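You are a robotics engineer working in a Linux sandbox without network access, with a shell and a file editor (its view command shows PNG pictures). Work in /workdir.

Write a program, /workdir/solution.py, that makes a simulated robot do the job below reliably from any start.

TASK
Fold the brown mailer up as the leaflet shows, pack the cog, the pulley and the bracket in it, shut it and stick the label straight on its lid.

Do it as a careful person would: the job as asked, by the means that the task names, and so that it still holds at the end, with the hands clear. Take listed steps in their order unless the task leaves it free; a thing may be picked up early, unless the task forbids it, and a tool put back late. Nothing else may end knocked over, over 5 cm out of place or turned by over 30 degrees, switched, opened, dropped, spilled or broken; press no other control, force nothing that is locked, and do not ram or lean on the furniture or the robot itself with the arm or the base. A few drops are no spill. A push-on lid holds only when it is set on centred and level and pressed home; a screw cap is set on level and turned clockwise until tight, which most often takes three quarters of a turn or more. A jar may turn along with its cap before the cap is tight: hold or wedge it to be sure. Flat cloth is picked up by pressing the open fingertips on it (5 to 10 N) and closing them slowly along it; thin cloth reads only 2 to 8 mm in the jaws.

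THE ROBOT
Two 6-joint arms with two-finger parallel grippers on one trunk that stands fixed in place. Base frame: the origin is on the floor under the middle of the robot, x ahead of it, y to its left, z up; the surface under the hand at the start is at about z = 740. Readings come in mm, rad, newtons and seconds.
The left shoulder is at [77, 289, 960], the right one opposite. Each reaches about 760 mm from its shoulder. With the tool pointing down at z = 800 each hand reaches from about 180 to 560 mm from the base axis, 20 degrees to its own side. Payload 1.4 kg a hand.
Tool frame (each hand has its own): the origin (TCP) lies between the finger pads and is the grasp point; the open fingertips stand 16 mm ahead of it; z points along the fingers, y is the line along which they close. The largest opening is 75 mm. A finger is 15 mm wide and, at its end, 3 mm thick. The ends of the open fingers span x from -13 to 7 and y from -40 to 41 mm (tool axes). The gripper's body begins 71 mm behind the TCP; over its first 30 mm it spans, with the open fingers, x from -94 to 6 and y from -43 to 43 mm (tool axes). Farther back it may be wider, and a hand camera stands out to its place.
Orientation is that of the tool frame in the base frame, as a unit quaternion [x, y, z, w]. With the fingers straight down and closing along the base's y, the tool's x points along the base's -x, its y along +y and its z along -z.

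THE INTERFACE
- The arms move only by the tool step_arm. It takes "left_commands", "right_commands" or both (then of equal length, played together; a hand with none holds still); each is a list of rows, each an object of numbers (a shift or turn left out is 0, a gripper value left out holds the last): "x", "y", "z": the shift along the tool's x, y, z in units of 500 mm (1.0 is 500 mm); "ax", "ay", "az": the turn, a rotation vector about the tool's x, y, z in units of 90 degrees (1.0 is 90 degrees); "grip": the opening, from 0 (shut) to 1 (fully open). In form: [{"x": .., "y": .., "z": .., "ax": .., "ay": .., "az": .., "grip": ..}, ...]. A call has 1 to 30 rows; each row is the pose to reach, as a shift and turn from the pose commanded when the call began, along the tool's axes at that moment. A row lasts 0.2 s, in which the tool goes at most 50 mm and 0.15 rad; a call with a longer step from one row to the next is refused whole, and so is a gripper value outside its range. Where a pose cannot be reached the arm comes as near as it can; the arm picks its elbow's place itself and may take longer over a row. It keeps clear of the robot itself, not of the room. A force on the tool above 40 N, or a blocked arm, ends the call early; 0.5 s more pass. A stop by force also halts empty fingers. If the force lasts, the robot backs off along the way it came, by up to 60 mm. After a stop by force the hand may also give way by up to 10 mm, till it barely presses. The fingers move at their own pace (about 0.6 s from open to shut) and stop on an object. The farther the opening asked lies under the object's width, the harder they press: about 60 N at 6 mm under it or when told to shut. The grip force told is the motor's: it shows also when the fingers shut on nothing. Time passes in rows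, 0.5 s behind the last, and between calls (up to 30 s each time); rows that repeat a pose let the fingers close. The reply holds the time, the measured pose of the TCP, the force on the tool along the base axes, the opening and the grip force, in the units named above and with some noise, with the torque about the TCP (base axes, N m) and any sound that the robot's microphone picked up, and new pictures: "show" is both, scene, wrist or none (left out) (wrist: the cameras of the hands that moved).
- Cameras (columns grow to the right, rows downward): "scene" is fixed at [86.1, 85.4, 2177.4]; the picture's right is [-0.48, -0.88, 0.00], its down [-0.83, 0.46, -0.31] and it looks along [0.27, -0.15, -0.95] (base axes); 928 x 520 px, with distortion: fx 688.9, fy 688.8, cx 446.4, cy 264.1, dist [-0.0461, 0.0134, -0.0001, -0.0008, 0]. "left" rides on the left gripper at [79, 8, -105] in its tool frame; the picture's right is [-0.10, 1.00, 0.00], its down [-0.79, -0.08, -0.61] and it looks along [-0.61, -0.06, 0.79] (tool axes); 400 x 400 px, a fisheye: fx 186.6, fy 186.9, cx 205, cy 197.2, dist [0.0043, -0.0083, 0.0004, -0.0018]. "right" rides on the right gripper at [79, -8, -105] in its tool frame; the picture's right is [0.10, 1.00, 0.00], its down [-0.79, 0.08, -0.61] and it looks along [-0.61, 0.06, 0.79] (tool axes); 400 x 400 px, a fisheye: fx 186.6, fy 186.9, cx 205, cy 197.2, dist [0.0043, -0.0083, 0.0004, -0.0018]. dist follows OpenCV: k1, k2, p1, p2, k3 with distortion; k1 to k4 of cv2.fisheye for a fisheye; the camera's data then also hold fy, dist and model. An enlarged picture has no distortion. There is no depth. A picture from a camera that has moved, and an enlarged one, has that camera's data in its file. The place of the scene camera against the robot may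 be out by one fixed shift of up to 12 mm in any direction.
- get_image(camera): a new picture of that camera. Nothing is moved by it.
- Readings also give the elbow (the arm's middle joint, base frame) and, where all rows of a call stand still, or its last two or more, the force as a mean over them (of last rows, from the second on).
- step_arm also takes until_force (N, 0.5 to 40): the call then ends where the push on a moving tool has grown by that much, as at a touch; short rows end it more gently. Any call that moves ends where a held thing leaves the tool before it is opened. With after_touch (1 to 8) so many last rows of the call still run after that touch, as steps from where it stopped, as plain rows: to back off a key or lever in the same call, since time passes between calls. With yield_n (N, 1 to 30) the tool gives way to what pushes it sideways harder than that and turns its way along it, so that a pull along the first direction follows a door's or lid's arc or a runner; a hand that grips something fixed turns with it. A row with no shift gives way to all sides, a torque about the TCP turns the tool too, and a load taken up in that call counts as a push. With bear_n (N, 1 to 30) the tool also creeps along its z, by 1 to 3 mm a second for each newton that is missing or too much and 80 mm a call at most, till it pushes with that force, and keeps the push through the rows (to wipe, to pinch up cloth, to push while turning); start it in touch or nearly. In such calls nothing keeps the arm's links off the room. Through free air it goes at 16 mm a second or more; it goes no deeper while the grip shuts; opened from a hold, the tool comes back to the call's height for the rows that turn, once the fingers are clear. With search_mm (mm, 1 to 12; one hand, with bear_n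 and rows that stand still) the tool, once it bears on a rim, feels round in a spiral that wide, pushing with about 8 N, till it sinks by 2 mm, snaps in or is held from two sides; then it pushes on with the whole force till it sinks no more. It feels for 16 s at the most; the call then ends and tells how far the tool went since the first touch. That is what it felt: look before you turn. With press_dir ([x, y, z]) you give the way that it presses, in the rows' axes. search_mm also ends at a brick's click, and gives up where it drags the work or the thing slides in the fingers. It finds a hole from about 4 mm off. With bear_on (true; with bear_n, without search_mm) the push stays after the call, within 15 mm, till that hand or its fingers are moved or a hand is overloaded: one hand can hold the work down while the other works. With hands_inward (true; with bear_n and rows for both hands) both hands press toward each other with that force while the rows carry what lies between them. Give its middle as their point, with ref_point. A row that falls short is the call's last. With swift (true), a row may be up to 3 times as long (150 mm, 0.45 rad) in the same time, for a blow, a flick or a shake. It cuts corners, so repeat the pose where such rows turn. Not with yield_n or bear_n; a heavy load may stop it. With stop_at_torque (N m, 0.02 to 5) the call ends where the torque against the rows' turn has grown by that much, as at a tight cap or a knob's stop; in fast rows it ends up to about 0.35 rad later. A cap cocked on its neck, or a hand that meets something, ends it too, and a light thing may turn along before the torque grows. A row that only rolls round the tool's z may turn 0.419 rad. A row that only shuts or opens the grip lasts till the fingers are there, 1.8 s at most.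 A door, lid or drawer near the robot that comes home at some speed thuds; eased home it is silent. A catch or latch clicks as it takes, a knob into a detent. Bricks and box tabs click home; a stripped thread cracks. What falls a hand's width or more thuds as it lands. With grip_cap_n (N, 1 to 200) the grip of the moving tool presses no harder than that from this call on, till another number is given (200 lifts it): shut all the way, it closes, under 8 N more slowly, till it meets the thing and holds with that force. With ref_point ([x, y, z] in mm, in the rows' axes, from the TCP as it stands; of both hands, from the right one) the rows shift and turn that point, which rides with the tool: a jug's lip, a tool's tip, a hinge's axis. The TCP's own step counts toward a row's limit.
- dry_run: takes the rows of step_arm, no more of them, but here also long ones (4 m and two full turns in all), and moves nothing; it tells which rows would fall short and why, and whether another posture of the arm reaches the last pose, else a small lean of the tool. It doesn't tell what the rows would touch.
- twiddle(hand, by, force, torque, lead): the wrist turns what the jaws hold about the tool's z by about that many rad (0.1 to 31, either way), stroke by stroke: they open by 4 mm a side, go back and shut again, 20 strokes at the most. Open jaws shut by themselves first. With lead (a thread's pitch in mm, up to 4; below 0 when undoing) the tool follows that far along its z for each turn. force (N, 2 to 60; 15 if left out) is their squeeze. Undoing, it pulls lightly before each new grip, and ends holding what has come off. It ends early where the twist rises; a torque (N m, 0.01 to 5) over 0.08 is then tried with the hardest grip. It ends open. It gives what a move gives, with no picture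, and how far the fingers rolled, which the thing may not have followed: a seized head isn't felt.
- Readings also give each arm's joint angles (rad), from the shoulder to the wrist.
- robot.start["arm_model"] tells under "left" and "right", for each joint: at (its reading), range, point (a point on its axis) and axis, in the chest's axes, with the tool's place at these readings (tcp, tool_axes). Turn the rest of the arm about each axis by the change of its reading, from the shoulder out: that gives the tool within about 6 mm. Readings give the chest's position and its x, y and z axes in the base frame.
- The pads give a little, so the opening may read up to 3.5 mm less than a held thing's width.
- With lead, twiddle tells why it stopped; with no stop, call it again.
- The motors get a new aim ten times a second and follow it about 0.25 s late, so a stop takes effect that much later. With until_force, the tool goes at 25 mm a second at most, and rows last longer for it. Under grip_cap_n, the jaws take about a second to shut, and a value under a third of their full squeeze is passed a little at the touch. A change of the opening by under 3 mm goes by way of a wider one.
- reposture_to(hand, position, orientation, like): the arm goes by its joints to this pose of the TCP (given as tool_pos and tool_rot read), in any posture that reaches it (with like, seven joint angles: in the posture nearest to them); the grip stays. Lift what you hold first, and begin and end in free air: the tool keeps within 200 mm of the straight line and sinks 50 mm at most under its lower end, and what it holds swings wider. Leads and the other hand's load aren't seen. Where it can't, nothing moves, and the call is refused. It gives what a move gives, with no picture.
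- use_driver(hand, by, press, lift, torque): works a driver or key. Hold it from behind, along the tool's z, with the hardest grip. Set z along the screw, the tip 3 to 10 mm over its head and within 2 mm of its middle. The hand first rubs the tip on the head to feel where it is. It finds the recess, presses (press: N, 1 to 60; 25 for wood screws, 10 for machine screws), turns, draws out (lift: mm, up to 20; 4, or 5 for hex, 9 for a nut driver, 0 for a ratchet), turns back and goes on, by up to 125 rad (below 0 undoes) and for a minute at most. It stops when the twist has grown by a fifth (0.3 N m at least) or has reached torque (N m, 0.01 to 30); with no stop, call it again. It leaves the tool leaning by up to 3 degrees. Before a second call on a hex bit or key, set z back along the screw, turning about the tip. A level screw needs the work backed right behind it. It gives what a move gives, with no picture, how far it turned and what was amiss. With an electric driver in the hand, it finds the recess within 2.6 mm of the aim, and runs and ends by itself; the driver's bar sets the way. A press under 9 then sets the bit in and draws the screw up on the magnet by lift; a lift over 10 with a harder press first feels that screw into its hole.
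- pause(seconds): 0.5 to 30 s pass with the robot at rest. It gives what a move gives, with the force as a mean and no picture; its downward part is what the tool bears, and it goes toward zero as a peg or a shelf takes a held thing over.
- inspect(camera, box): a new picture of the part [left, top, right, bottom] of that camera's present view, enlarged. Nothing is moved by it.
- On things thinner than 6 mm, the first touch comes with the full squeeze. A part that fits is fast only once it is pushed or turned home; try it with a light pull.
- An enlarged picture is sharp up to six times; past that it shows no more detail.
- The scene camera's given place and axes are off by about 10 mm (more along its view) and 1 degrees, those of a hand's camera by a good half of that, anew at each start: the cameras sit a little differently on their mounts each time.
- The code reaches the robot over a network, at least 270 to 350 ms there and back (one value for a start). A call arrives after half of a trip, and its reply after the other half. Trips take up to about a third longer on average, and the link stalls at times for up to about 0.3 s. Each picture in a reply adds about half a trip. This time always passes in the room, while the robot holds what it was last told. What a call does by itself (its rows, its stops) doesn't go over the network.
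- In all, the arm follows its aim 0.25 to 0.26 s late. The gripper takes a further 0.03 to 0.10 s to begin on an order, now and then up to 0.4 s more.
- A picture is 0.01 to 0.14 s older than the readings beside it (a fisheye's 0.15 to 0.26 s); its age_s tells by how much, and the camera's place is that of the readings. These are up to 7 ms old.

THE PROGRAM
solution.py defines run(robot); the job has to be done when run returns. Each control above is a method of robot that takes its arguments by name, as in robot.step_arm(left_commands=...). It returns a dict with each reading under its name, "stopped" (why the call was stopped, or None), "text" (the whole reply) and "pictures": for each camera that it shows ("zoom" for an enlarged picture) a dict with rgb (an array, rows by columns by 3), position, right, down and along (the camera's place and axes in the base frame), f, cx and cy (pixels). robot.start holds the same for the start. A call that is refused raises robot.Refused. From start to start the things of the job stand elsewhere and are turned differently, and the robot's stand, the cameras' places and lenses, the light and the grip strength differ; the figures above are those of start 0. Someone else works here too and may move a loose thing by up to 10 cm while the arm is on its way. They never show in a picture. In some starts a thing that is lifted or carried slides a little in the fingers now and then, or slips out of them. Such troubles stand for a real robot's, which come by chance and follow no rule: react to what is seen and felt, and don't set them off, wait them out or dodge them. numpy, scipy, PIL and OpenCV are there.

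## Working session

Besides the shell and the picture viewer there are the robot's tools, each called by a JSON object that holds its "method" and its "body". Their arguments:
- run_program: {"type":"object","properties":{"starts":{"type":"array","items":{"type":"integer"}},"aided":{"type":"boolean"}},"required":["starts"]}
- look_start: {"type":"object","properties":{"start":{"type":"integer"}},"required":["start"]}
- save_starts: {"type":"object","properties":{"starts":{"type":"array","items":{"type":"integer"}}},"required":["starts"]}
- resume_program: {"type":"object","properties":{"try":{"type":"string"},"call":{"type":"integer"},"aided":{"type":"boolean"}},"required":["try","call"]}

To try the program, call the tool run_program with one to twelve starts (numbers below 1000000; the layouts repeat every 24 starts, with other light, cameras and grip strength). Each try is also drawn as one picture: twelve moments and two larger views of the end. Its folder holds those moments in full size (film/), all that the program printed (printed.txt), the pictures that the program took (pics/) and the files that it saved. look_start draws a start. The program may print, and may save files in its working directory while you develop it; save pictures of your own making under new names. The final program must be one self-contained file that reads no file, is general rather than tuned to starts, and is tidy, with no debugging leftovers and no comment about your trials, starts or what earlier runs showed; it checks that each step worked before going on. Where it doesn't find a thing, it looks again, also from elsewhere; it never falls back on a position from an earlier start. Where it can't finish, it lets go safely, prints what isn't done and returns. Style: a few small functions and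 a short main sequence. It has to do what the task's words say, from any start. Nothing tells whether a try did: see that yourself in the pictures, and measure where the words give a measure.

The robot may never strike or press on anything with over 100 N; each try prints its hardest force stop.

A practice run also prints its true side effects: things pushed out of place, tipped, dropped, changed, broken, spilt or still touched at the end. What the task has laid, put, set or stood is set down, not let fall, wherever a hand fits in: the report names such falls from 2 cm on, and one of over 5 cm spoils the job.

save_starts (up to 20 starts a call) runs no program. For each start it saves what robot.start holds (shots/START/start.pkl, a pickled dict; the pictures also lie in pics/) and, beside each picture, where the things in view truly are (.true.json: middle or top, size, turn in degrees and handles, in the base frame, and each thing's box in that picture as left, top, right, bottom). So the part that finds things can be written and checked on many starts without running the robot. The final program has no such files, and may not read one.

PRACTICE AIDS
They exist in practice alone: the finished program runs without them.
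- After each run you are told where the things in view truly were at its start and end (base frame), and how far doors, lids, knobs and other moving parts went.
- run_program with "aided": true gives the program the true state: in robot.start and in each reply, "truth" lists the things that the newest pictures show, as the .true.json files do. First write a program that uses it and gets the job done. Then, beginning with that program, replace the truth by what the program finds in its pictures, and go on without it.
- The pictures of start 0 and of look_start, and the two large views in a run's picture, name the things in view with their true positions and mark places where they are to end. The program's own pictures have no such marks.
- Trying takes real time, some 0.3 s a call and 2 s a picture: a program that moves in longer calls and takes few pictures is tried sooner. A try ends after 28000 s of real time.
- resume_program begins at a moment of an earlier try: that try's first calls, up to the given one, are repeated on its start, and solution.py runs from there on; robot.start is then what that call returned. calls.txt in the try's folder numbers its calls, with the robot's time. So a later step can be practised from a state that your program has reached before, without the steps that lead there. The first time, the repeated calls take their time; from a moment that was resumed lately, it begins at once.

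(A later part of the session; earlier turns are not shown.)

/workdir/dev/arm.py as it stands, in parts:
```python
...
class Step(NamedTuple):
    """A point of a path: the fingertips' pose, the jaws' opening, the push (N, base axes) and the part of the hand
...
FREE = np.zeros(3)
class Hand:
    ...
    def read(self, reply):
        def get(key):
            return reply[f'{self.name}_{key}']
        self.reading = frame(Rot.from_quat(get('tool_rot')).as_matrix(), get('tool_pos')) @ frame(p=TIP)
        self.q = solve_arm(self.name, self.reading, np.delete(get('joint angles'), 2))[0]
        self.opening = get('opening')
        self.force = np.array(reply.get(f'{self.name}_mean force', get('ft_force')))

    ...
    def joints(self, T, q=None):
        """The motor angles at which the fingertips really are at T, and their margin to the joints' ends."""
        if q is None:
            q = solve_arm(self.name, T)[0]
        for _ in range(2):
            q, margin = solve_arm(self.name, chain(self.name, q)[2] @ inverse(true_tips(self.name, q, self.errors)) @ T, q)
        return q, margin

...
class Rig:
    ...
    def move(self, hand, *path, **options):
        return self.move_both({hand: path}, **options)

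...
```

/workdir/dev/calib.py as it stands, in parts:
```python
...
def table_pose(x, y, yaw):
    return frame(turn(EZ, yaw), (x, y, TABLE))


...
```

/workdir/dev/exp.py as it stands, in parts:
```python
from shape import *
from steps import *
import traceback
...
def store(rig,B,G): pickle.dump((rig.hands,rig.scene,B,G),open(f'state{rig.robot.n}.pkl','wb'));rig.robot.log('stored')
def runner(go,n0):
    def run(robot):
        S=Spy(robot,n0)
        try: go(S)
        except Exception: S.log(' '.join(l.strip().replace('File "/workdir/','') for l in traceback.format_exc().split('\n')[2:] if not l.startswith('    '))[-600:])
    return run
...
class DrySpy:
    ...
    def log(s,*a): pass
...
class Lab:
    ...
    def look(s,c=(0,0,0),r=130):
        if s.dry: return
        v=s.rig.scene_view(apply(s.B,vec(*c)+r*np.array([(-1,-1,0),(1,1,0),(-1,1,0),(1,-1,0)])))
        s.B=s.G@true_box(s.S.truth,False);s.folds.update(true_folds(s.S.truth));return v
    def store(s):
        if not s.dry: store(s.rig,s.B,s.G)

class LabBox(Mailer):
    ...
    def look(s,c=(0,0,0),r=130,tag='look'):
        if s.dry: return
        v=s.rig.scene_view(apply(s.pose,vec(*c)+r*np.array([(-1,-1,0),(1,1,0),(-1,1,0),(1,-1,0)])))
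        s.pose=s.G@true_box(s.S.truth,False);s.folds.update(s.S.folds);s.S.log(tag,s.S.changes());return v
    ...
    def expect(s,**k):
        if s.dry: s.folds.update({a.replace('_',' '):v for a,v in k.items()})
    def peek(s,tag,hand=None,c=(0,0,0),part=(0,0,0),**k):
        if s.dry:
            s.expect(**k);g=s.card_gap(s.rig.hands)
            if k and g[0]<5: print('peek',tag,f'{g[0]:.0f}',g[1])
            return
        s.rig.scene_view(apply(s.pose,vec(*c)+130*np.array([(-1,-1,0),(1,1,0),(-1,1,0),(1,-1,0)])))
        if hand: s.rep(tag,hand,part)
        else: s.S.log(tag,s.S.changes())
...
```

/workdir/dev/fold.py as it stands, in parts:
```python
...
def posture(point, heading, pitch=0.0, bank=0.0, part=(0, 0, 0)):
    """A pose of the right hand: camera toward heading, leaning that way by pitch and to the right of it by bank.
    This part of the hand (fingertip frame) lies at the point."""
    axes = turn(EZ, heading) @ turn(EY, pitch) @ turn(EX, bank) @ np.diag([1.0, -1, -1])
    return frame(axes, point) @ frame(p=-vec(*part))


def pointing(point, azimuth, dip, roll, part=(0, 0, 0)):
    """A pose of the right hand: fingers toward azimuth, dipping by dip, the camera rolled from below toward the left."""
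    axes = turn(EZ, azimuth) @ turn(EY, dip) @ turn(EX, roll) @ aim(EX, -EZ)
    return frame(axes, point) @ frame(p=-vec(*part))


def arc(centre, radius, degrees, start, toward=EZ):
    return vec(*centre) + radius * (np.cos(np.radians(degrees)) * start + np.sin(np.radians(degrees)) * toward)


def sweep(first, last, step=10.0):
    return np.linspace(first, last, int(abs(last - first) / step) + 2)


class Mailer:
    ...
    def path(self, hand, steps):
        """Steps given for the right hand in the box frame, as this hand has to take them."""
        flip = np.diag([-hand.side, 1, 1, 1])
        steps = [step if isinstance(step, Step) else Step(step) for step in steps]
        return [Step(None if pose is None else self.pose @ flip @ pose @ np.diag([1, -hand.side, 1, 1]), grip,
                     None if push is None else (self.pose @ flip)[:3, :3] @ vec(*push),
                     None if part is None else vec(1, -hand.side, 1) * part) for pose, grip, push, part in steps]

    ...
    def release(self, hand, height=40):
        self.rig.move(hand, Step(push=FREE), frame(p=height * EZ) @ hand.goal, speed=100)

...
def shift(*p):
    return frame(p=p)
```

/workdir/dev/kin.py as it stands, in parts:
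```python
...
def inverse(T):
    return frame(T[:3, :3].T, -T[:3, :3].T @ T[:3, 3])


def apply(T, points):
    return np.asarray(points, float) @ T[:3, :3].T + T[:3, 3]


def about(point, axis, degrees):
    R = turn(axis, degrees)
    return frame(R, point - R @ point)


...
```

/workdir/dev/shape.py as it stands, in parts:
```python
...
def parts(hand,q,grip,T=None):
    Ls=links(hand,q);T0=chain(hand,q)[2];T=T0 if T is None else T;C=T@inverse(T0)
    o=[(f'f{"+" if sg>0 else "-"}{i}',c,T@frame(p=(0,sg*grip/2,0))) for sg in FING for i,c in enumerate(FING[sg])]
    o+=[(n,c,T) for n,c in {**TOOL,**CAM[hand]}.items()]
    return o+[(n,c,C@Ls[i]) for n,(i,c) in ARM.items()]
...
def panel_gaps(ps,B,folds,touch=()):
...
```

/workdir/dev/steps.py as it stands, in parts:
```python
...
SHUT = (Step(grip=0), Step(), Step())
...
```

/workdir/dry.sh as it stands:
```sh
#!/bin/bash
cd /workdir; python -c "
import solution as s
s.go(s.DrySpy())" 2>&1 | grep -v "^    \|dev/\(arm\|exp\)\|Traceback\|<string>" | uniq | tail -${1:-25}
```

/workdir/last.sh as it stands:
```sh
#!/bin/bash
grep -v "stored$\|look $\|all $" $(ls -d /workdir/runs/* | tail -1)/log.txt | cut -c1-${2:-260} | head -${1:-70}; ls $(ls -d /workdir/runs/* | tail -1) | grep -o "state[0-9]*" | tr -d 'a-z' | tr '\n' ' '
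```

View /workdir/v/a.png

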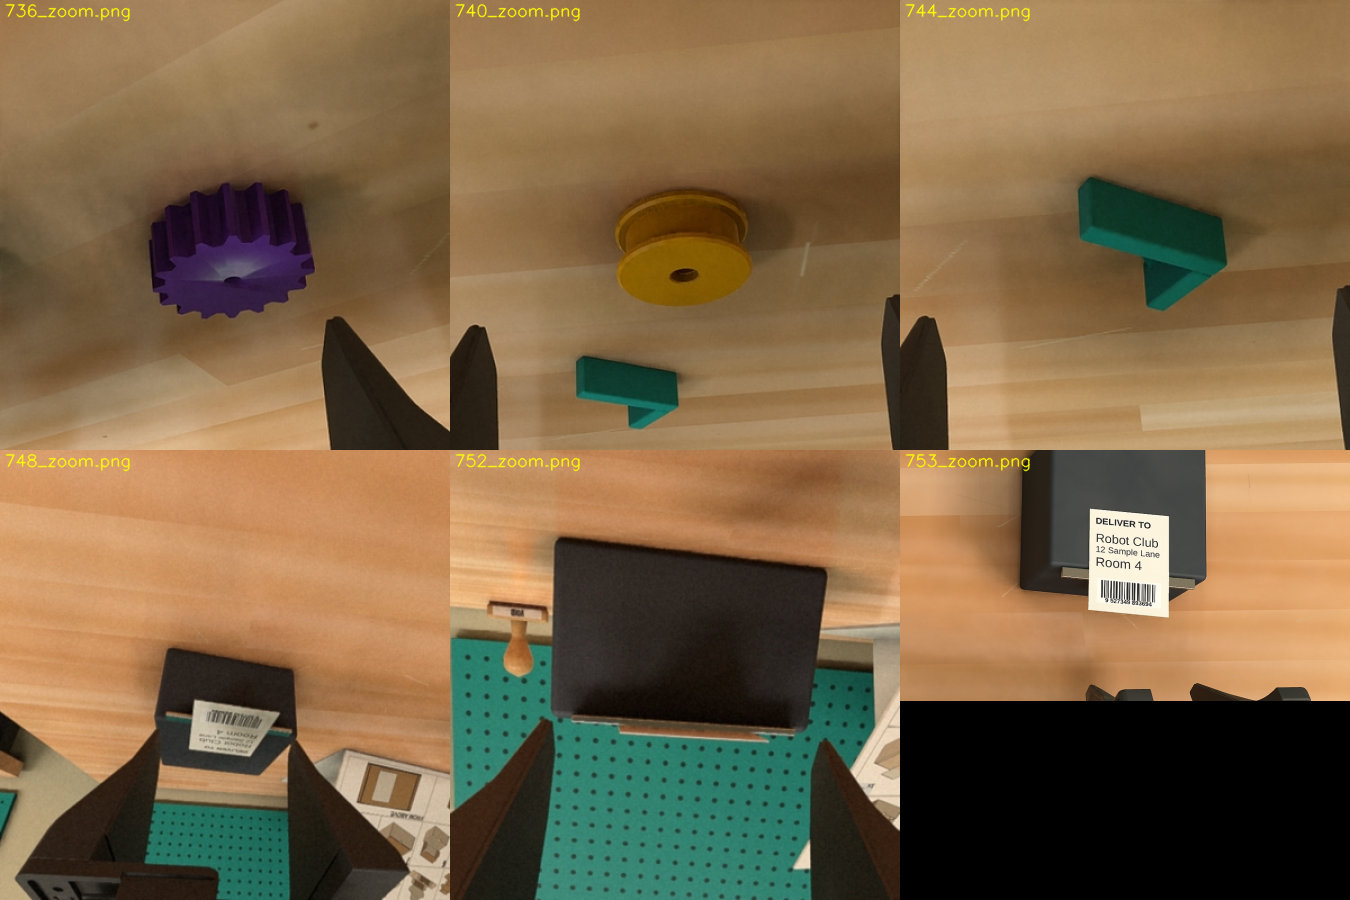

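View /workdir/v/leaflet.png

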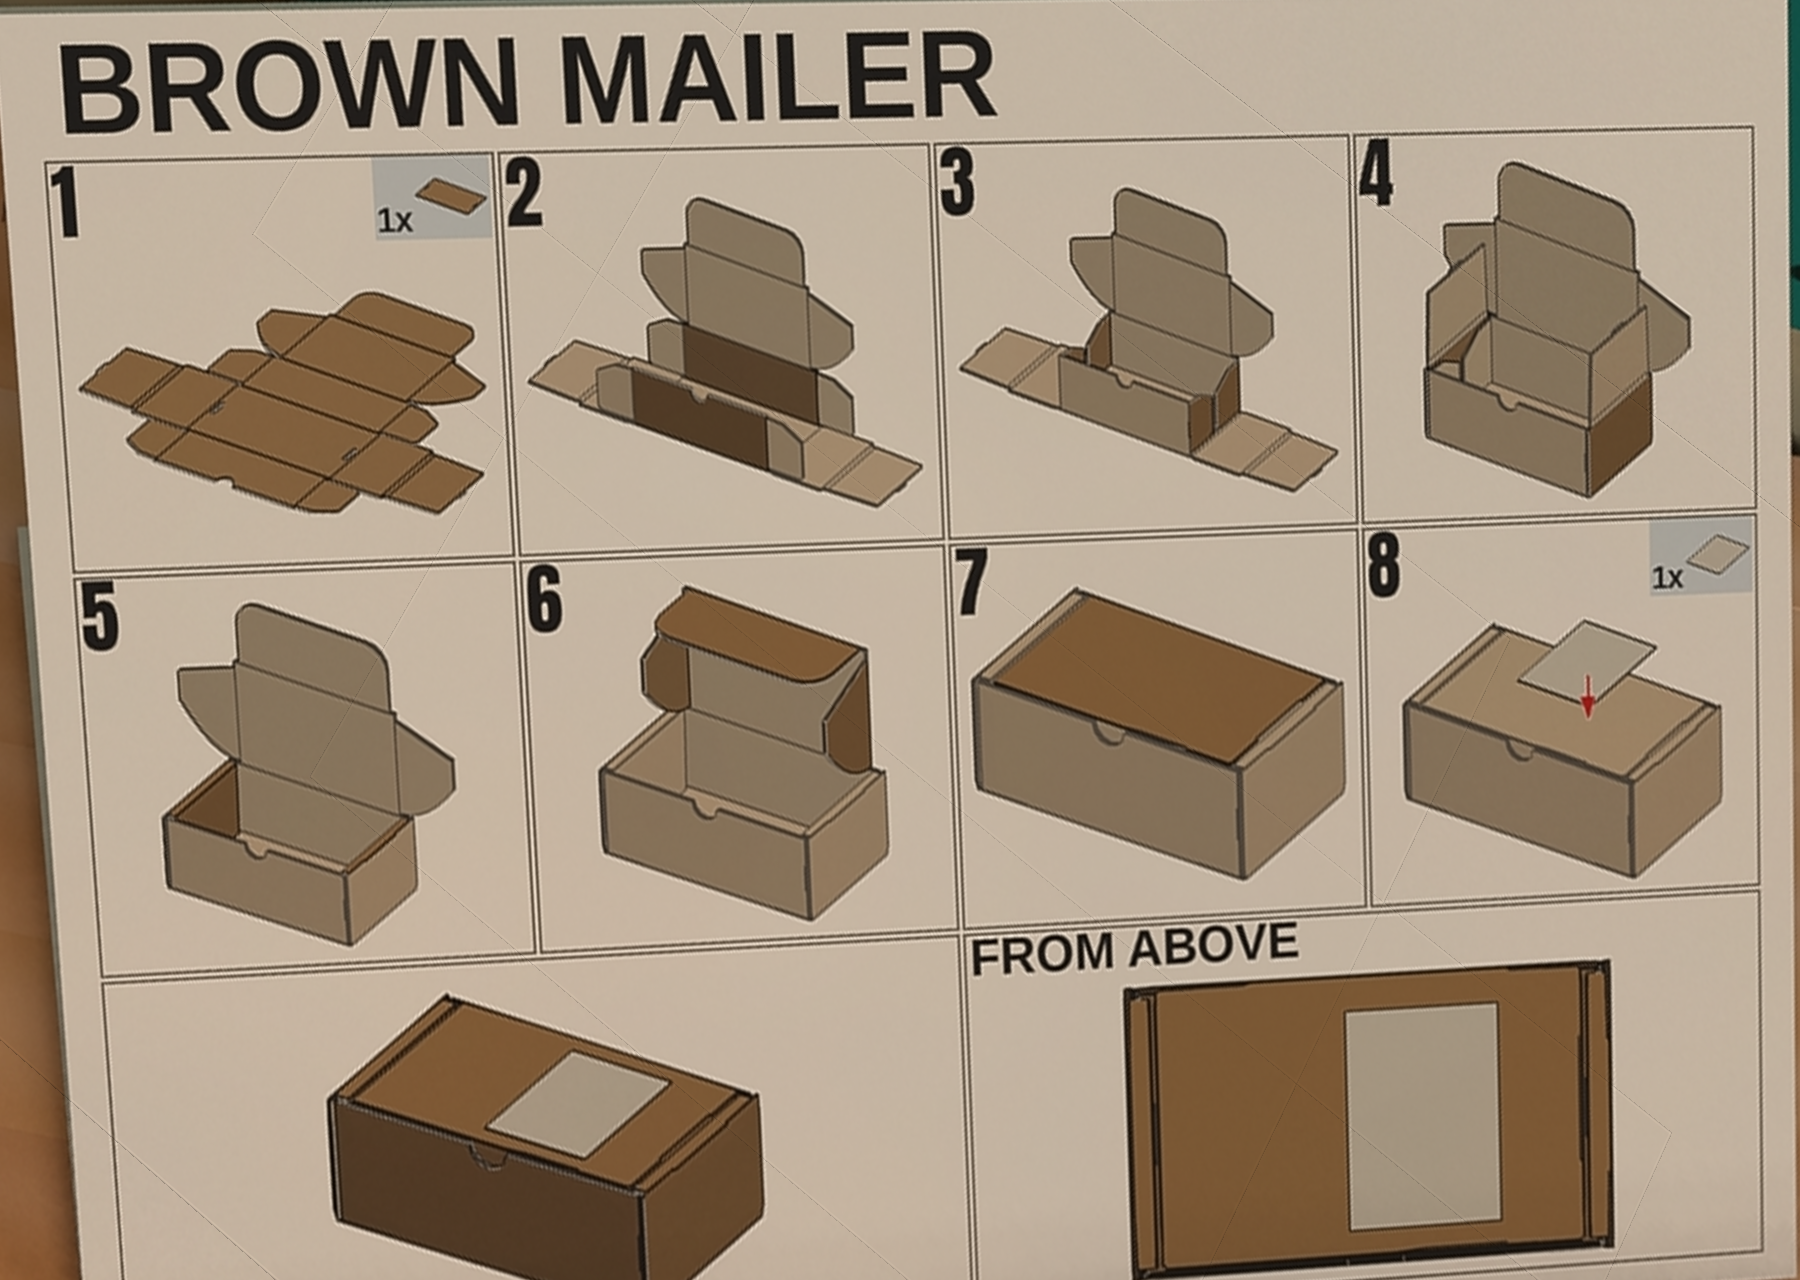

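```bash
cd /workdir; cat > t23.py <<'E'
import sys; sys.path.insert(0,'/workdir/dev')
from exp import *
m=LabBox(DrySpy(),'/workdir/runs/064_start14/state667.pkl');L,R=m.rig.hands
for x in (-51,0,51):
  out=[]
  for pitch in (28,32,36,40):
    for bank in ((0,) if x==0 else np.sign(x)*np.array((10,14,18,22))):
      for y in (0,4,8,12,16,20):
        T=m.path(L,[posture((x,y,5+abs(bank)*.42),-90,pitch,bank,(6,0,0))])[0].pose
        q,mg=L.joints(T)
        ps=[p for p in parts('left',q,50,T) if p[0] not in('f+0','f-0')]
        g=min(panel_gaps(ps,m.pose,m.folds));out.append((round(g[0],1),g[1],pitch,bank,y,round(mg,2)))
  print(x,*sorted(out)[::-1][:4],sep='\n  ')
E
python t23.py | sed 's/np.float64//g;s/np.int64//g'; cat dev/cam.py dev/calib.py; sed -n 1,98p dev/kin.py | grep "^def \|^[A-Z]"
```

```text
-51
  ((5.5), 'f-2~right inner', 40, (-18), 4, (1.19))
  ((3.8), 'f-3~front', 40, (-22), 0, (1.12))
  ((2.7), 'body~front', 40, (-18), 0, (1.17))
  ((2.6), 'f+2~lid', 36, (-18), 0, (1.23))
0
  ((7.1), 'body~front', 40, 0, 12, (1.08))
  ((6.9), 'body~front', 36, 0, 4, (1.13))
  ((6.6), 'f-2~lid', 32, 0, 0, (1.18))
  ((6.3), 'f-2~lid', 36, 0, 8, (1.13))
51
  ((5.5), 'f+2~left top', 40, (18), 4, (0.85))
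  ((3.8), 'f+3~front', 40, (22), 0, (0.8))
  ((2.7), 'body~front', 40, (18), 0, (0.85))
  ((2.6), 'f-2~lid', 36, (18), 0, (0.9))
from box import *

# ---------------------------------------------------------------- pictures
class View:
    """A picture with its lens and the pose of its camera."""

    def __init__(self, picture, pose=None):
        self.rgb = picture['rgb'].astype(np.float32)
        self.focal = vec(picture['f'], picture.get('fy', picture['f']))
        self.centre = vec(picture['cx'], picture['cy'])
        self.dist = np.asarray(picture.get('dist', np.zeros(5)), float)
        self.fisheye = picture.get('model') == 'fisheye'
        axes = np.column_stack([picture[k] for k in ('right', 'down', 'along')])
        self.pose = frame(Rot.from_matrix(axes).as_matrix(), picture['position']) if pose is None else pose

    def project(self, points, pose=None):
        p = apply(inverse(self.pose if pose is None else pose), points)
        k = self.dist
        if self.fisheye:
            r = np.hypot(p[..., 0], p[..., 1]) + 1e-9
            a = np.arctan2(r, p[..., 2])
            a2 = np.minimum(a * a, 1.8)
            xy = p[..., :2] * (a * (1 + a2 * (k[0] + a2 * (k[1] + a2 * (k[2] + a2 * k[3])))) / r)[..., None]
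        else:
            x, y = p[..., 0] / p[..., 2], p[..., 1] / p[..., 2]
            r2 = np.minimum(x * x + y * y, 3.0)
            s = 1 + r2 * (k[0] + r2 * (k[1] + r2 * k[4]))
            xy = np.stack([x * s + 2 * k[2] * x * y + k[3] * (r2 + 2 * x * x),
                           y * s + k[2] * (r2 + 2 * y * y) + 2 * k[3] * x * y], -1)
        return xy * self.focal + self.centre

    def holds(self, pixels, margin=3):
        size = vec(*self.rgb.shape[1::-1])
        inside = np.all((pixels >= margin) & (pixels <= size - 1 - margin), -1)
        if self.fisheye:
            inside &= np.linalg.norm(pixels - self.centre, axis=-1) < size[0] / 2 - margin
        return inside

    def chroma(self, blur=0.8):
        log = np.log(cv2.GaussianBlur(self.rgb, (0, 0), blur) + 4)
        return log[..., :2] - log[..., 1:]


def sample(image, pixels):
    return cv2.remap(image, np.float32(pixels), None, cv2.INTER_LINEAR, borderMode=cv2.BORDER_REPLICATE)


def across(view, points, along, outward):
    """Pixels of edge points, and the picture's directions across the edge, pointing outward."""
    at = view.project(points)
    t = view.project(points + 0.5 * along) - at
    n = unit(np.column_stack([t[:, 1], -t[:, 0]]) + 1e-9)
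    sign = np.sign(np.sum(n * (view.project(points + 0.5 * outward) - at), 1))
    return at, n * sign[:, None]


def step_along(score, at, normals, reach, width):
    """Where along each line a score map falls from high to low, and how clearly."""
    s = np.arange(-reach - width, reach + width + 0.01, 0.5)
    total = np.cumsum(sample(score, at[:, None] + normals[:, None] * s[None, :, None]), 1)
    w = int(2 * width)
    drop = (2 * total[:, w:-w] - total[:, :-2 * w] - total[:, 2 * w:]) / w
    return peak(drop, s[w:-w] + 0.25)


def peak(rows, s):
    i = np.clip(rows.argmax(1), 1, rows.shape[1] - 2)
    a, b, c = (rows[np.arange(len(rows)), i + d] for d in (-1, 0, 1))
    shift = np.clip(0.5 * (a - c) / np.minimum(a - 2 * b + c, -1e-9), -1, 1)
    return s[i] + shift * (s[1] - s[0]), np.where((b >= a) & (b >= c), b, 0.0)


def sharpest(view, at, normals, reach):
    """Where along each line the colour changes most, and by how much."""
    s = np.arange(-reach - 1, reach + 1.01, 0.5)
    line = sample(view.rgb, at[:, None] + normals[:, None] * s[None, :, None])
    change = np.linalg.norm(line[:, 4:] - line[:, :-4], axis=2) / (np.linalg.norm(line.mean(1), axis=1)[:, None] + 20)
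    return peak(change, s[2:-2])


def card_colour(view, box):
    grid = np.mgrid[-80:81:10, -90:200:10].reshape(2, -1).T
    pixels = view.project(apply(box, np.pad(grid, ((0, 0), (0, 1)))))
    pixels = pixels[view.holds(pixels)][None]
    lit = sample(view.rgb, pixels)[0, :, 0] > 70
    return np.median(sample(view.chroma(), pixels)[0][lit], 0)


def card_map(view, colour):
    d = (view.chroma() - colour) / vec(0.05, 0.11)
    return np.float32(1 / (1 + np.sum(d * d, -1) ** 2)) * (view.rgb[..., 0] > 35)


def blank_edges(view, box, card, reach):
    """Points of the flat blank's outline (box frame), the pixels where they show, and the edge's normals there."""
    eye = apply(inverse(box), view.pose[:3, 3])
    far_side = np.sum((eye - RIM) * RIM_NORMALS, 1) < 0
    points = RIM + np.outer(far_side, CARD * EZ)
    outward = RIM_NORMALS @ box[:3, :3].T
    at, normals = across(view, apply(box, points), np.cross(EZ, outward), outward)
    offset, clear = step_along(card, at, normals, reach, max(3, reach // 2))
    found = at + normals * offset[:, None]
    if reach <= 4:
        offset, change = sharpest(view, found, normals, 1.5)
        found, clear = found + normals * offset[:, None], clear * (change > 0)
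    beyond = sample(view.rgb, (found + 3 * normals)[None])[0]
    within = sample(view.rgb, (found - 3 * normals)[None])[0]
    good = (clear > 0.4) & view.holds(found, 6) & (beyond[:, 0] > 0.7 * within[:, 0])
    return points[good], found[good], normals[good]


def edge_errors(view, pose, box, edges):
    points, found, normals = edges
    return np.sum((view.project(apply(box, points), pose) - found) * normals, 1)


def place_camera(view, box, reaches=(24, 16, 12, 8, 6, 4, 3, 3)):
    """Move the view's camera till the flat blank at this pose fits the picture. Gives the edges that agree."""
    first = view.pose
    for reach in reaches:
        edges = blank_edges(view, box, card_map(view, card_colour(view, box)), reach)
        def errors(six):
            return np.r_[edge_errors(view, first @ nudge(six), box, edges) / (reach / 8), six / vec(8, 8, 8, .08, .08, .08)]
        start = inverse(first) @ view.pose
        fit = least_squares(errors, np.r_[start[:3, 3], rotvec(start[:3, :3])], loss='cauchy', x_scale=vec(1, 1, 1, .005, .005, .005))
        view.pose = first @ nudge(fit.x)
    agree = np.abs(edge_errors(view, view.pose, box, edges)) < 1.2
    return tuple(e[agree] for e in edges)
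from arm import *

# ---------------------------------------------------------------- calibration
FINGER_ENDS = np.array([(5.5, -38.7, -0.4), (5.5, 38.7, -0.4)])


def table_pose(x, y, yaw):
    return frame(turn(EZ, yaw), (x, y, TABLE))


def yaw_of(T):
    return np.degrees(np.arctan2(T[1, 0], T[0, 0]))


def finger_ends(view):
    """Pixels of the ends of the two open fingers, in a view posed in the frame of the fingertips."""
    grey = cv2.GaussianBlur(view.rgb[..., 0], (0, 0), 0.7)
    found = []
    for end in FINGER_ENDS:
        at, root = view.project([end, end + vec(0, np.sign(end[1]) * 6, -45)])
        size = np.linalg.norm(at - root)
        rows, columns = np.indices(grey.shape)
        pixels = np.stack([columns, rows], -1)
        near = np.linalg.norm(pixels - at, axis=-1) < size
        dark, light = np.percentile(grey[near], (3, 60))
        _, parts, stats, _ = cv2.connectedComponentsWithStats(np.uint8(near & (grey < (dark + light) / 2)))
        finger = pixels[parts == 1 + stats[1:, cv2.CC_STAT_AREA].argmax()]
        way = (at - root) / size
        reach = finger @ way
        last = finger[reach > reach.max() - size / 12].mean(0)
        found.append(last + way * (reach.max() + 0.4 - last @ way))
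    return np.array(found)


def see_fingers(rig, hand):
    """An enlarged view of the open fingertips, its pose against the hand's camera, and their pixels in it."""
    whole = rig.robot.get_image(camera=hand.name)['pictures'][hand.name]
    u, v = View(whole, hand.mount).project(FINGER_ENDS).mean(0)
    zoom = View(rig.robot.inspect(camera=hand.name, box=[int(x) for x in (u - 72, v - 72, u + 72, v + 72)])['pictures']['zoom'])
    swing = frame(View(whole).pose[:3, :3].T @ zoom.pose[:3, :3])
    zoom.pose = hand.mount @ swing
    return zoom, swing, finger_ends(zoom)


def fit_arms(hands, sights, fingers, box):
    """Fit both arms' errors and the blank's pose to the camera poses seen against the blank, and to the fingertips."""
    size = ERROR_SPREAD.size
    loads = {hand: [gravity_torques(hand.name, q) for q, _ in sights[hand]] for hand in hands}
    known = {}

    def tips_for(hand, errors):
        key = (hand.name, errors[:4].tobytes())
        if key not in known:
            known[key] = [true_tips(hand.name, q, errors, load) for (q, _), load in zip(sights[hand], loads[hand])]
        return known[key]

    def unpack(x):
        errors = [x[3 + i * size:3 + (i + 1) * size].reshape(ERROR_SPREAD.shape) * ERROR_SPREAD for i in range(len(hands))]
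        return box @ frame(turn(EZ, x[2]), (x[0], x[1], 0)), errors

    def residuals(x):
        blank, all_errors = unpack(x)
        out = [x[3:]]
        for hand, errors in zip(hands, all_errors):
            mount = hand.mount @ nudge(errors[4])
            for tips, (_, camera) in zip(tips_for(hand, errors), sights[hand]):
                gap = inverse(tips) @ blank @ camera @ inverse(mount)
                out += [gap[:3, 3] / 0.7, rotvec(gap[:3, :3]) / 0.003]
            view, swing, pixels = fingers[hand]
            out.append((view.project(FINGER_ENDS, mount @ swing) - pixels).ravel() / view.focal[0] / 0.002)
        return np.concatenate(out)

    fit = least_squares(residuals, np.zeros(3 + len(hands) * size), loss='soft_l1', f_scale=2, max_nfev=15)
    blank, all_errors = unpack(fit.x)
    for hand, errors in zip(hands, all_errors):
        hand.errors = errors
    return blank, fit.fun[len(hands) * size:]
HANDS = ('left', 'right')
SIDE = {'left': 1.0, 'right': -1.0}
EX, EY, EZ = np.eye(3)
TIP = np.array([0.0, 0.0, 16.0])            # middle of the shut fingertips, tool frame
def vec(*v):
def unit(v):
def rotation(rotvec):
def rotvec(R):
def turn(axis, degrees):
def frame(R=np.eye(3), p=(0, 0, 0)):
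def inverse(T):
def apply(T, points):
def about(point, axis, degrees):
def nudge(six):
def blend(A, B, t):
def aim(z, x):
def wrap(degrees, period=360.0):
Q_REST = vec(0, 0, np.pi / 2, np.pi / 2, np.pi / 2, 0)
Q_LOW = vec(-2.583, -1.536, 0.035, -1.536, 0.035, -2.059)
Q_HIGH = vec(3.019, 2.059, 3.054, 1.536, 3.107, 2.059)
def chain(hand, q):
def jacobian(points, axes, p):
```

```bash
cd /workdir; cat > dev/shut.py <<'E'
from steps import *

# ---------------------------------------------------------------- shutting the lid
HINGE = vec(0, 53.5, 69.4)
LID = TUCK_FOLD - LID_FOLD


def swung(lid, tuck=0.0):
    """How the upright lid, or its tuck flap, moves as their creases bend."""
    return about(HINGE, EX, lid) @ about(HINGE + LID * EZ, EX, tuck)


def take_side(box, hand):
    def at(z, opening):
        return Step(posture((89.5, -28 - 0.7 * (z - 50), z), -90, 38, 0, (6, 0, 0)), opening)
    box.move(hand, Step(shift(60, 0, 40) @ at(100, 30).pose, 30), at(100, 30))
    box.move(hand, at(48, 30), *SHUT, Step(push=-5 * EZ), speed=80)


def drop_side(box, hand):
    box.move(hand, Step(grip=16, push=FREE), posture((91, -80, 110), -90, 38, 0, (6, 0, 0)), speed=80)
    box.move(hand, posture((200, -80, 150), -90, 25))


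def fold_tuck(box, hand, dip=25):
    grasp = pointing(HINGE + (55, 0, LID + 18), 180, dip, 0)
    start = swung(-3) @ grasp
    box.move(hand, Step(shift(100, -40, 30) @ start, 50), shift(50, 0, 10) @ start, start, *SHUT)
    box.expect(check=0)
    box.move(hand, *(swung(np.interp(a, (60, 125), (-3, -22)), a) @ grasp for a in sweep(0, 125)), speed=80)
    box.peek('tuck', hand, (0, 50, 150))
    rest = swung(-2, 68) @ grasp
    box.move(hand, swung(-10, 95) @ grasp, rest, Step(grip=25), shift(60, 0, 0) @ rest)
    box.expect(check=1, tuck=68)
    box.move(hand, shift(100, -40, 30) @ start)


def fold_wing(box, hand):
    def at(x, y, opening):
        return Step(pointing(HINGE + (WING_FOLD + x, 2 + y, 45), 180, 25, 0, (0, opening / 2, 0)), opening)
    c = (-hand.side * 70, 50, 120)
    box.move(hand, Step(shift(0, 0, 70) @ at(90, 25, 58).pose, 58), at(85, 25, 58), at(42, 25, 58))
    box.expect(check=0)
    box.move(hand, *(at(*arc(FREE, 46, a, EX, -EY)[:2], 58) for a in sweep(-20, 70)), speed=80)
    box.peek('wing', hand, c)
    box.move(hand, *(at(*arc(FREE, 46, a, EX, -EY)[:2], 58) for a in sweep(70, 120)), speed=80)
    box.peek('wing', hand, c)
    box.move(hand, at(-35, -22, 30), at(-37, -11, 13), Step(), Step(), speed=60)
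    box.peek('wing', hand, c)
    box.move(hand, at(-30, -35, 45), at(0, -45, 58), at(30, -35, 58), shift(0, 0, 60) @ at(90, -35, 58).pose)
    box.expect(check=1, **{hand.name + '_wing': 92})
    box.look(c)


def tuck_in(box, hand):
    def at(lid, tuck, slack=0.0):
        front = apply(swung(lid, tuck), HINGE + (15, 2 + slack, LID + 42))
        rear = apply(swung(lid), HINGE + (15, 2 + slack, LID - 28))
        bank = np.degrees(np.arctan2(rear[2] - front[2], rear[1] - front[1]))
        return Step(about((front + rear) / 2, EX, bank) @ posture((front + rear) / 2, 0, 25, 0, (6, 0, 0)), np.linalg.norm(rear - front))
    box.move(hand, Step(shift(100, -20, 60) @ at(0, 70).pose, 75), shift(0, 0, 50) @ at(0, 70).pose)
    box.expect(check=0)
    for lid, tuck in ((0, 70), (5, 105), (20, 112), (35, 116), (50, 118), (62, 114), (72, 105)):
        box.move(hand, at(lid, tuck), speed=50)
        box.peek((lid, tuck), hand, (0, 0, 100), lid=lid, tuck=tuck)
E
sed -i 's/^from steps import \*/from shut import */' dev/exp.py
cat > solution.py <<'E'
import sys; sys.path.insert(0,'/workdir/dev')
from exp import *
def pack(m,h,p,heading,width,x):
    g=posture((*p,TABLE+9),heading,40,0,(-2,0,-3))
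    m.rig.move(h,Step(shift(0,0,110)@g,width+25));m.rig.move(h,shift(0,0,30)@g,g,*SHUT,Step(),speed=80)
    m.rig.move(h,shift(0,0,120)@g);m.S.log('open',h.opening)
    b=18*np.sign(x);t=posture((x,10 if x else 14,12+abs(b)*.35),-90,40 if x else 38,b,(-2,0,-3))
    m.move(h,shift(120,-70,120)@t,shift(0,-45,110)@t)
    m.move(h,shift(-.25*x,-15,70)@t,shift(-.15*x,-5,30)@t,t,Step(push=-2*EZ),speed=70);m.peek('set',h,part=(-2,0,-3))
    m.move(h,Step(grip=width+7,push=FREE),Step(),Step(),shift(-.1*x,0,25)@t,shift(-.25*x,-15,70)@t,shift(0,-45,110)@t,speed=70)
    m.move(h,shift(120,-70,120)@t);m.look()
    if not m.dry: m.S.log([(t['name'],apply(inverse(m.pose)@m.G,t['centre']).round(),t['tilt']) for t in m.S.truth if t['name'] in('cog','pulley','bracket')])
def go(S):
    m=LabBox(S,'/workdir/runs/064_start14/state667.pkl');L,R=m.rig.hands
    pack(m,L,(511,156),140,43,-51)
    pack(m,L,(541-8,264+6),145,44,51)
    pack(m,L,(432,298),180,38,0);m.store()
    take_side(m,L);m.look();fold_tuck(m,R);m.look((0,50,150));m.store()
    fold_wing(m,R);m.store()
    drop_side(m,L);take_side(m,R);m.look()
    fold_wing(m,L);m.store()
    tuck_in(m,L);m.store()
run=runner(go,667)
E
./dry.sh
```

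```text
  File "/workdir/solution.py", line 18, in go
  File "/workdir/dev/shut.py", line 30, in fold_tuck
  File "/workdir/dev/fold.py", line 38, in move
arm.Failed: the right arm cannot reach [505. -45. 902.] [ 0.29  0.82  2.31 -1.59  0.67 -1.6 ]
pack:5 ['card -1 l:f-2~left wing']
pack:6 ['card -1 l:f-2~left wing']
pack:10 ['card 4 l:f+2~lid']
pack:10 ['card 4 l:f-2~lid']
```

```bash
cd /workdir; cat > t24.py <<'E'
import sys; sys.path.insert(0,'/workdir/dev')
from exp import *
m=LabBox(DrySpy(),'/workdir/runs/064_start14/state667.pkl');L,R=m.rig.hands
for X,Y in ((385,0),(430,0),(400,80),(400,-80)):
  m.pose=table_pose(X,Y,-90)
  for D in (-10,0,10,20,30):
    g=pointing(HINGE + (55, 0, LID + 18), 180, D, 0)
    print(X,Y,D,np.array([R.joints(m.path(R,[swung(np.interp(a, (60, 125), (-3, -22)), a)@g])[0].pose)[1] for a in (0,30,60,80,100,110,125,140)]))
E
python t24.py
```

```text
385 0 -10 [-0.69 -1.   -1.31 -1.52 -0.07 -0.11 -0.24 -0.45]
385 0 0 [ 0.12  0.14  0.1   0.06  0.02  0.   -0.01 -1.79]
385 0 10 [ 0.21  0.29  0.35  0.22 -0.01 -0.11 -0.24 -0.41]
385 0 20 [ 0.36  0.48  0.5   0.27 -0.06 -0.2  -0.38 -0.58]
385 0 30 [ 0.53  0.69  0.47  0.3  -0.1  -0.28 -0.48 -0.7 ]
430 0 -10 [-0.58 -0.91 -1.28 -1.52 -0.08 -0.08 -1.05 -1.16]
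430 0 0 [ 0.11  0.12  0.13  0.13  0.12  0.12  0.12 -0.78]
430 0 10 [ 0.19  0.27  0.32  0.34  0.13  0.03 -0.1  -0.26]
430 0 20 [ 0.35  0.46  0.55  0.38  0.08 -0.06 -0.23 -0.43]
430 0 30 [ 0.52  0.66  0.64  0.41  0.04 -0.12 -0.32 -0.54]
400 80 -10 [-0.22 -0.34 -0.29 -0.15  0.1   0.12  0.03 -0.44]
400 80 0 [ 0.3   0.33  0.21  0.17  0.13  0.12  0.11 -0.01]
400 80 10 [ 0.35  0.47  0.44  0.26  0.1   0.03 -0.07 -0.19]
400 80 20 [ 0.46  0.64  0.59  0.32  0.07 -0.04 -0.19 -0.35]
400 80 30 [ 0.61  0.83  0.67  0.38  0.06 -0.09 -0.27 -0.46]
400 -80 -10 [-0.22 -0.25 -0.27 -0.27 -0.27 -1.77 -0.62 -0.43]
400 -80 0 [-0.08 -0.09 -0.09 -0.09 -0.09 -0.09 -1.83 -1.76]
400 -80 10 [ 0.14  0.13  0.12  0.11  0.1  -0.12 -0.39 -1.45]
400 -80 20 [ 0.31  0.32  0.33  0.34 -0.01 -0.21 -0.46 -0.75]
400 -80 30 [ 0.47  0.53  0.47  0.38 -0.09 -0.3  -0.56 -0.82]
```

```bash
cd /workdir; python - <<'E'
s=open('dev/shut.py').read()
s=s.replace("(60, 125), (-3, -22)), a) @ grasp for a in sweep(0, 125)","(40, 92), (-3, -20)), a) @ grasp for a in sweep(0, 92)")
s=s.replace("rest = swung(-2, 68)","rest = swung(-3, 48)").replace("swung(-10, 95) @ grasp","swung(-10, 70) @ grasp").replace("tuck=68","tuck=48")
s=s[:s.index('def tuck_in')]+'''def tuck_in(box, hand):
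    def astride(lid, tuck):
        front = apply(swung(lid, tuck), HINGE + (15, 2, LID + 44))
        bank = np.interp(lid, (0, 60), (-8, 28))
        across, normal = arc(FREE, 1, bank, EY), swung(lid)[:3, 1]
        opening = (2 + (HINGE - front) @ normal) / (across @ normal) + np.interp(tuck, (95, 110), (14, 0)) * (lid < 30)
        return Step(about(front, EX, bank) @ posture(front, 0, 25, 0, (6, opening / 2, 0)), opening)
    def on_lid(lid, force):
        return Step(posture(apply(swung(lid), HINGE + (15, 2, LID - 25)), 0, 25, 0, (6, -30, 0)), 60, -force * swung(lid)[:3, 1])
    box.move(hand, Step(shift(100, -20, 60) @ astride(0, 45).pose, 50), shift(0, 0, 30) @ astride(0, 45).pose)
    box.expect(check=0)
    for lid, tuck in ((0, 45), (0, 70), (0, 95), (5, 112), (20, 114), (35, 116), (50, 118), (62, 114)):
        box.move(hand, astride(lid, tuck), speed=50)
        box.peek((lid, tuck), hand, (0, 0, 100), lid=lid, tuck=tuck)
    for lid, force in ((64, 1), (75, 2), (88, 3), (90, 7)):
        box.move(hand, on_lid(lid, force), speed=50)
        box.peek((lid, force), hand, (0, 0, 100), lid=lid, tuck=90)
    box.release(hand, 60)
    box.look()
'''
open('dev/shut.py','w').write(s)
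E
sed -i 's/(511,156),140/(511,156),100/' solution.py; ./dry.sh
```

```text
  File "/workdir/solution.py", line 19, in go
  File "/workdir/dev/shut.py", line 42, in fold_wing
  File "/workdir/dev/fold.py", line 38, in move
arm.Failed: the right arm cannot reach [ 553. -160.  924.] [-0.01  0.99  0.75  1.59  0.44 -1.75]
pack:5 ['card -1 l:f-2~left wing']
pack:6 ['card -1 l:body~left wing']
pack:10 ['card 4 l:f+2~lid']
pack:10 ['card 4 l:f-2~lid']
```

```bash
cd /workdir; python - <<'E'
s=open('dev/shut.py').read()
s=s.replace("2 + y, 45), 180, 25, 0,","2 + y, 45), np.interp(x, (-20, 60), (180, 155)), 25, 0,")
open('dev/shut.py','w').write(s)
s=open('solution.py').read()
s=s.replace("    pack(m,L,(511,156),100,43,-51)","""    g=posture((511,156,TABLE+10),110,60,0,(-2,0,-3))
    m.rig.move(L,Step(shift(-30,60,110)@g,70),shift(-20,50,30)@g,g,*SHUT,shift(-10,40,25)@g,shift(-30,70,50)@g,posture((400,420,TABLE+50),180,60),posture((400,420,TABLE+10),180,60,0,(-2,0,-3)),Step(grip=70),Step(),Step(),posture((400,420,TABLE+90),180,50))
    pack(m,L,(400,420),180,43,-51)""")
open('solution.py','w').write(s)
E
./dry.sh
```

```text
  File "/workdir/solution.py", line 24, in go
  File "/workdir/dev/shut.py", line 64, in tuck_in
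  File "/workdir/dev/fold.py", line 38, in move
arm.Failed: the left arm cannot reach [ 454.  117. 1001.] [ 0.28  0.67  0.84  1.56  1.03 -1.11]
go:16 ['table -19 cam', 'card 3 l:f-3~left wing']
pack:10 ['card 4 l:f+2~lid']
pack:10 ['card 4 l:f-2~lid']
take_side:17 ['card -0 r:f+2~right wing']
```

```bash
cd /workdir; sed -i 's/110,60,0/110,49,0/;s/180,60/180,49/g' solution.py; sed -i 's/(-8, 28)/(0, 28)/;s/posture(front, 0, 25/posture(front, 0, 35/;s/LID - 25)), 0, 25/LID - 25)), 0, 35/;s/shift(100, -20, 60) @ astride/shift(100, -40, 30) @ astride/' dev/shut.py; ./dry.sh
```

```text
go:16 ['card -1 l:f-2~left wing']
pack:10 ['card 4 l:f+2~lid']
pack:10 ['card 4 l:f-2~lid']
take_side:17 ['card -0 r:f+2~right wing']
peek (0, 45) -0 r:f+2~right wing
peek (0, 70) -0 r:f+2~right wing
peek (0, 95) -1 r:f+3~tuck
peek (5, 112) -1 r:f+2~tuck
tuck_in:67 ['arms 9 f-2 j5']
peek (20, 114) -1 r:f+2~tuck
tuck_in:67 ['arms 8 f-2 j5 cmd']
peek (35, 116) -1 r:f+2~tuck
peek (50, 118) -1 r:f+2~tuck
peek (62, 114) -0 r:f+2~tuck
peek (64, 1) -1 r:f+2~tuck
peek (75, 2) -0 r:f+2~lid
```

```bash
cd /workdir; sed -i 's/    fold_wing(m,L);m.store()/    fold_wing(m,L);drop_side(m,R);m.look();m.all();m.store()/' solution.py; sed -i 's/posture((89.5, -28 - 0.7 \* (z - 50), z), -90, 38/posture((89.5, -28 - 1.0 * (z - 52), z), -90, 48/;s/at(48, 30), \*SHUT/at(53, 30), *SHUT/;s/posture((91, -80, 110), -90, 38/posture((91, -86, 110), -90, 48/' dev/shut.py; ./dry.sh
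```

```text
go:16 ['card -1 l:f-2~left wing']
pack:10 ['card 4 l:f+2~lid']
pack:10 ['card 4 l:f-2~lid']
```

{"method": "resume_program", "body": {"try": "064_start14", "call": 667, "aided": true}}

```text
start 14: the program ran to its end; ended at 1098 s after 98 calls; force stops 0; side effects: none; picture: runs/065_start14/film.png
truly, at the start (base frame, mm): brown mailer middle [342.0, 29.0, 741.0], turned -108.0 degrees; cog middle [511.0, 156.0, 748.0], turned -55.0 degrees; brown mailer inside top [346.0, 28.0, 743.0], turned -108.0 degrees; pulley middle [432.0, 298.0, 748.0], turned 138.0 degrees; bracket middle [541.0, 264.0, 748.0], turned -125.0 degrees; label middle [510.0, -414.0, 815.0], turned -96.0 degrees; brown mailer right outer wall middle [302.0, -92.0, 741.0], turned to -0.0 degrees (shut 90.0, open 0.0); brown mailer right wall top middle [290.0, -127.0, 741.0], turned to -0.0 degrees (shut 90.0, open 0.0); brown mailer right inner wall middle [279.0, -162.0, 741.0], turned to -0.0 degrees (shut 90.0, open 0.0); brown mailer right back ear middle [387.0, -104.0, 741.0], turned to 0.0 degrees (shut 90.0, open 0.0); brown mailer right front ear middle [227.0, -51.0, 741.0], turned to -0.0 degrees (shut 90.0, open 0.0); brown mailer back wall middle [424.0, 2.0, 741.0], turned to -0.0 degrees (shut 90.0, open 0.0); brown mailer right lid wing middle [469.0, -126.0, 741.0], turned to 0.0 degrees (shut 90.0, open 0.0); brown mailer front wall middle [262.0, 56.0, 741.0], turned to 0.0 degrees (shut 90.0, open 0.0); brown mailer lid middle [503.0, -24.0, 741.0], turned to -0.0 degrees (shut 90.0, open 0.0); brown mailer left back ear middle [458.0, 110.0, 741.0], turned to 0.0 degrees (shut 90.0, open 0.0)
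truly, at the end (base frame, mm): brown mailer middle [359.0, 13.0, 741.0], turned -86.0 degrees; cog middle [376.0, -37.0, 751.0], turned 9.0 degrees; brown mailer inside top [363.0, 13.0, 743.0], turned -86.0 degrees; pulley middle [383.0, 16.0, 751.0], turned 141.0 degrees; bracket middle [380.0, 74.0, 751.0], turned -75.0 degrees; label middle [510.0, -414.0, 815.0], turned -96.0 degrees; brown mailer lid middle [407.0, 16.0, 859.0], turned to 1.7 degrees (shut 90.0, open 0.0); brown mailer tuck flap middle [379.0, 14.0, 927.0], turned to 51.5 degrees (shut 90.0, open 0.0); brown mailer left lid wing middle [376.0, 96.0, 858.0], turned to 90.0 degrees (shut 90.0, open 0.0); brown mailer right lid wing middle [387.0, -68.0, 858.0], turned to 87.7 degrees (shut 90.0, open 0.0); brown mailer back wall middle [410.0, 16.0, 776.0], turned to 91.1 degrees (shut 90.0, open 0.0); brown mailer left wall top middle [353.0, 103.0, 810.0], turned to 86.4 degrees (shut 90.0, open 0.0); brown mailer right wall top middle [365.0, -77.0, 810.0], turned to 83.8 degrees (shut 90.0, open 0.0); brown mailer front wall middle [307.0, 9.0, 775.0], turned to 88.7 degrees (shut 90.0, open 0.0); brown mailer left inner wall middle [353.0, 99.0, 777.0], turned to 93.0 degrees (shut 90.0, open 0.0); brown mailer left outer wall middle [353.0, 106.0, 776.0], turned to 89.6 degrees (shut 90.0, open 0.0)
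truly, parts that move: brown mailer right outer wall turns from 90 (shut) to 0 (open) degrees: -0 at the start, -0 to 90.3 on the way, 89.6 at the end; brown mailer right wall top turns from 90 (shut) to 0 (open) degrees: -0 at the start, -0 to 88.7 on the way, 83.8 at the end; brown mailer right inner wall turns from 90 (shut) to 0 (open) degrees: -0 at the start, -0 to 95.2 on the way, 95.2 at the end; brown mailer right back ear turns from 90 (shut) to 0 (open) degrees: 0 at the start, 0 to 89.5 on the way, 89.5 at the end; brown mailer right front ear turns from 90 (shut) to 0 (open) degrees: -0 at the start, -0 to 90 on the way, 89.4 at the end; brown mailer back wall turns from 90 (shut) to 0 (open) degrees: -0 at the start, -0 to 91.1 on the way, 91.1 at the end; brown mailer right lid wing turns from 90 (shut) to 0 (open) degrees: 0 at the start, -1.1 to 163.3 on the way, 87.7 at the end; brown mailer front wall turns from 90 (shut) to 0 (open) degrees: 0 at the start, 0 to 88.8 on the way, 88.7 at the end
```

```bash
cd /workdir; ./last.sh 60 200
```

```text
#672 open 41.2
#675 set -51 10 18 | -50 7 16 | F -1.0 0.1 0.9 | X=430 Y=2 yaw=-89
#678 [('cog', array([48., 10., 11.]), 0), ('pulley', array([-296.,    5.,    8.]), 0), ('bracket', array([-261.,  113.,    8.]), 0)]
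#681 open 43.0
#684 set 51 10 18 | 53 7 16 | F 0.6 -0.5 2.7 | 
#687 look X=432
#687 [('cog', array([49.,  9., 11.]), 0), ('pulley', array([-296.,    3.,    8.]), 0), ('bracket', array([-58.,  22.,  11.]), 0)]
#690 open 35.1
#693 set 0 14 12 | 1 12 11 | F -0.6 0.3 2.2 | 
#696 [('cog', array([52.,  9., 11.]), 0), ('pulley', array([ 0., 21., 11.]), 0), ('bracket', array([-58.,  22.,  11.]), 0)]
#699 look LI=91 LT=89
#702 tuck 55 71 169 | 53 66 170 | F 1.5 -0.5 1.6 | X=434 lid=-6 tuck=85
#705 look back=83 lid=2 tuck=43
#708 wing 104 41 114 | 113 51 116 | F 2.6 0.8 0.7 | RW=46
#710 wing 59 45 114 | 66 46 112 | F 2.1 -1.0 0.3 | RW=122
#712 wing 45 51 114 | 49 50 113 | F 1.5 -0.9 0.2 | RI=94 RW=163 lid=0 tuck=39
#714 look RW=88 back=88
#719 look LT=88 RI=95 RT=85 Y=4
#722 wing 104 41 114 | 114 52 116 | F 1.7 -0.3 0.8 | LW=39 Z=2
#724 wing 59 45 114 | 65 47 112 | F 1.8 -1.2 1.2 | LW=125 lid=2
#726 wing 45 51 114 | 49 50 113 | F 1.4 -1.8 0.5 | LI=92 LW=164
#728 look LW=90 Z=0 lid=-0
#731 look RT=84
#738 (0, 45) 10 47 205 | 10 45 205 | F -0.6 2.3 0.2 | 
#740 (0, 70) 10 41 190 | 9 41 189 | F -1.8 5.1 0.6 | 
#742 (0, 95) 10 39 171 | 11 39 171 | F -1.6 3.4 1.6 | 
#744 (5, 112) 10 26 155 | 10 30 157 | F -1.1 2.8 0.7 | X=430 lid=2
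#746 (20, 114) 10 7 141 | 8 13 147 | F -1.0 2.9 1.5 | X=417 lid=6 tuck=45
#748 (35, 116) 10 -6 123 | 7 6 138 | F 1.5 1.0 3.4 | back=90 lid=9 tuck=54
#750 (50, 118) 10 -14 103 | 4 6 129 | F 1.8 0.3 4.5 | LT=86 Y=2 back=91 lid=10 tuck=67
#752 (62, 114) 10 -18 88 | 2 8 123 | F 2.4 -0.9 6.0 | tuck=77
#754 (64, 1) 10 -43 107 | 8 -30 118 | F -0.1 2.5 4.2 | X=388 Y=4 lid=5 tuck=67 yaw=-92
#756 (75, 2) 10 -48 94 | 4 -28 109 | F 0.1 1.1 8.5 | X=390 Y=2 tuck=81 yaw=-90
#758 (88, 3) 10 -51 77 | 2 -25 103 | F 2.8 0.5 12.3 | X=392 Z=2 lid=6 tilt=2 tuck=91
#760 (90, 7) 10 -51 75 | 3 -22 102 | F 0.4 -1.2 15.1 | Z=6 lid=12 tilt=6
#761 STOP row 6 (left hand): the held thing left the tool
#765 look X=359 Y=13 Z=0 lid=2 tilt=0 tuck=52 yaw=-86
696 705 714 735 765 
```

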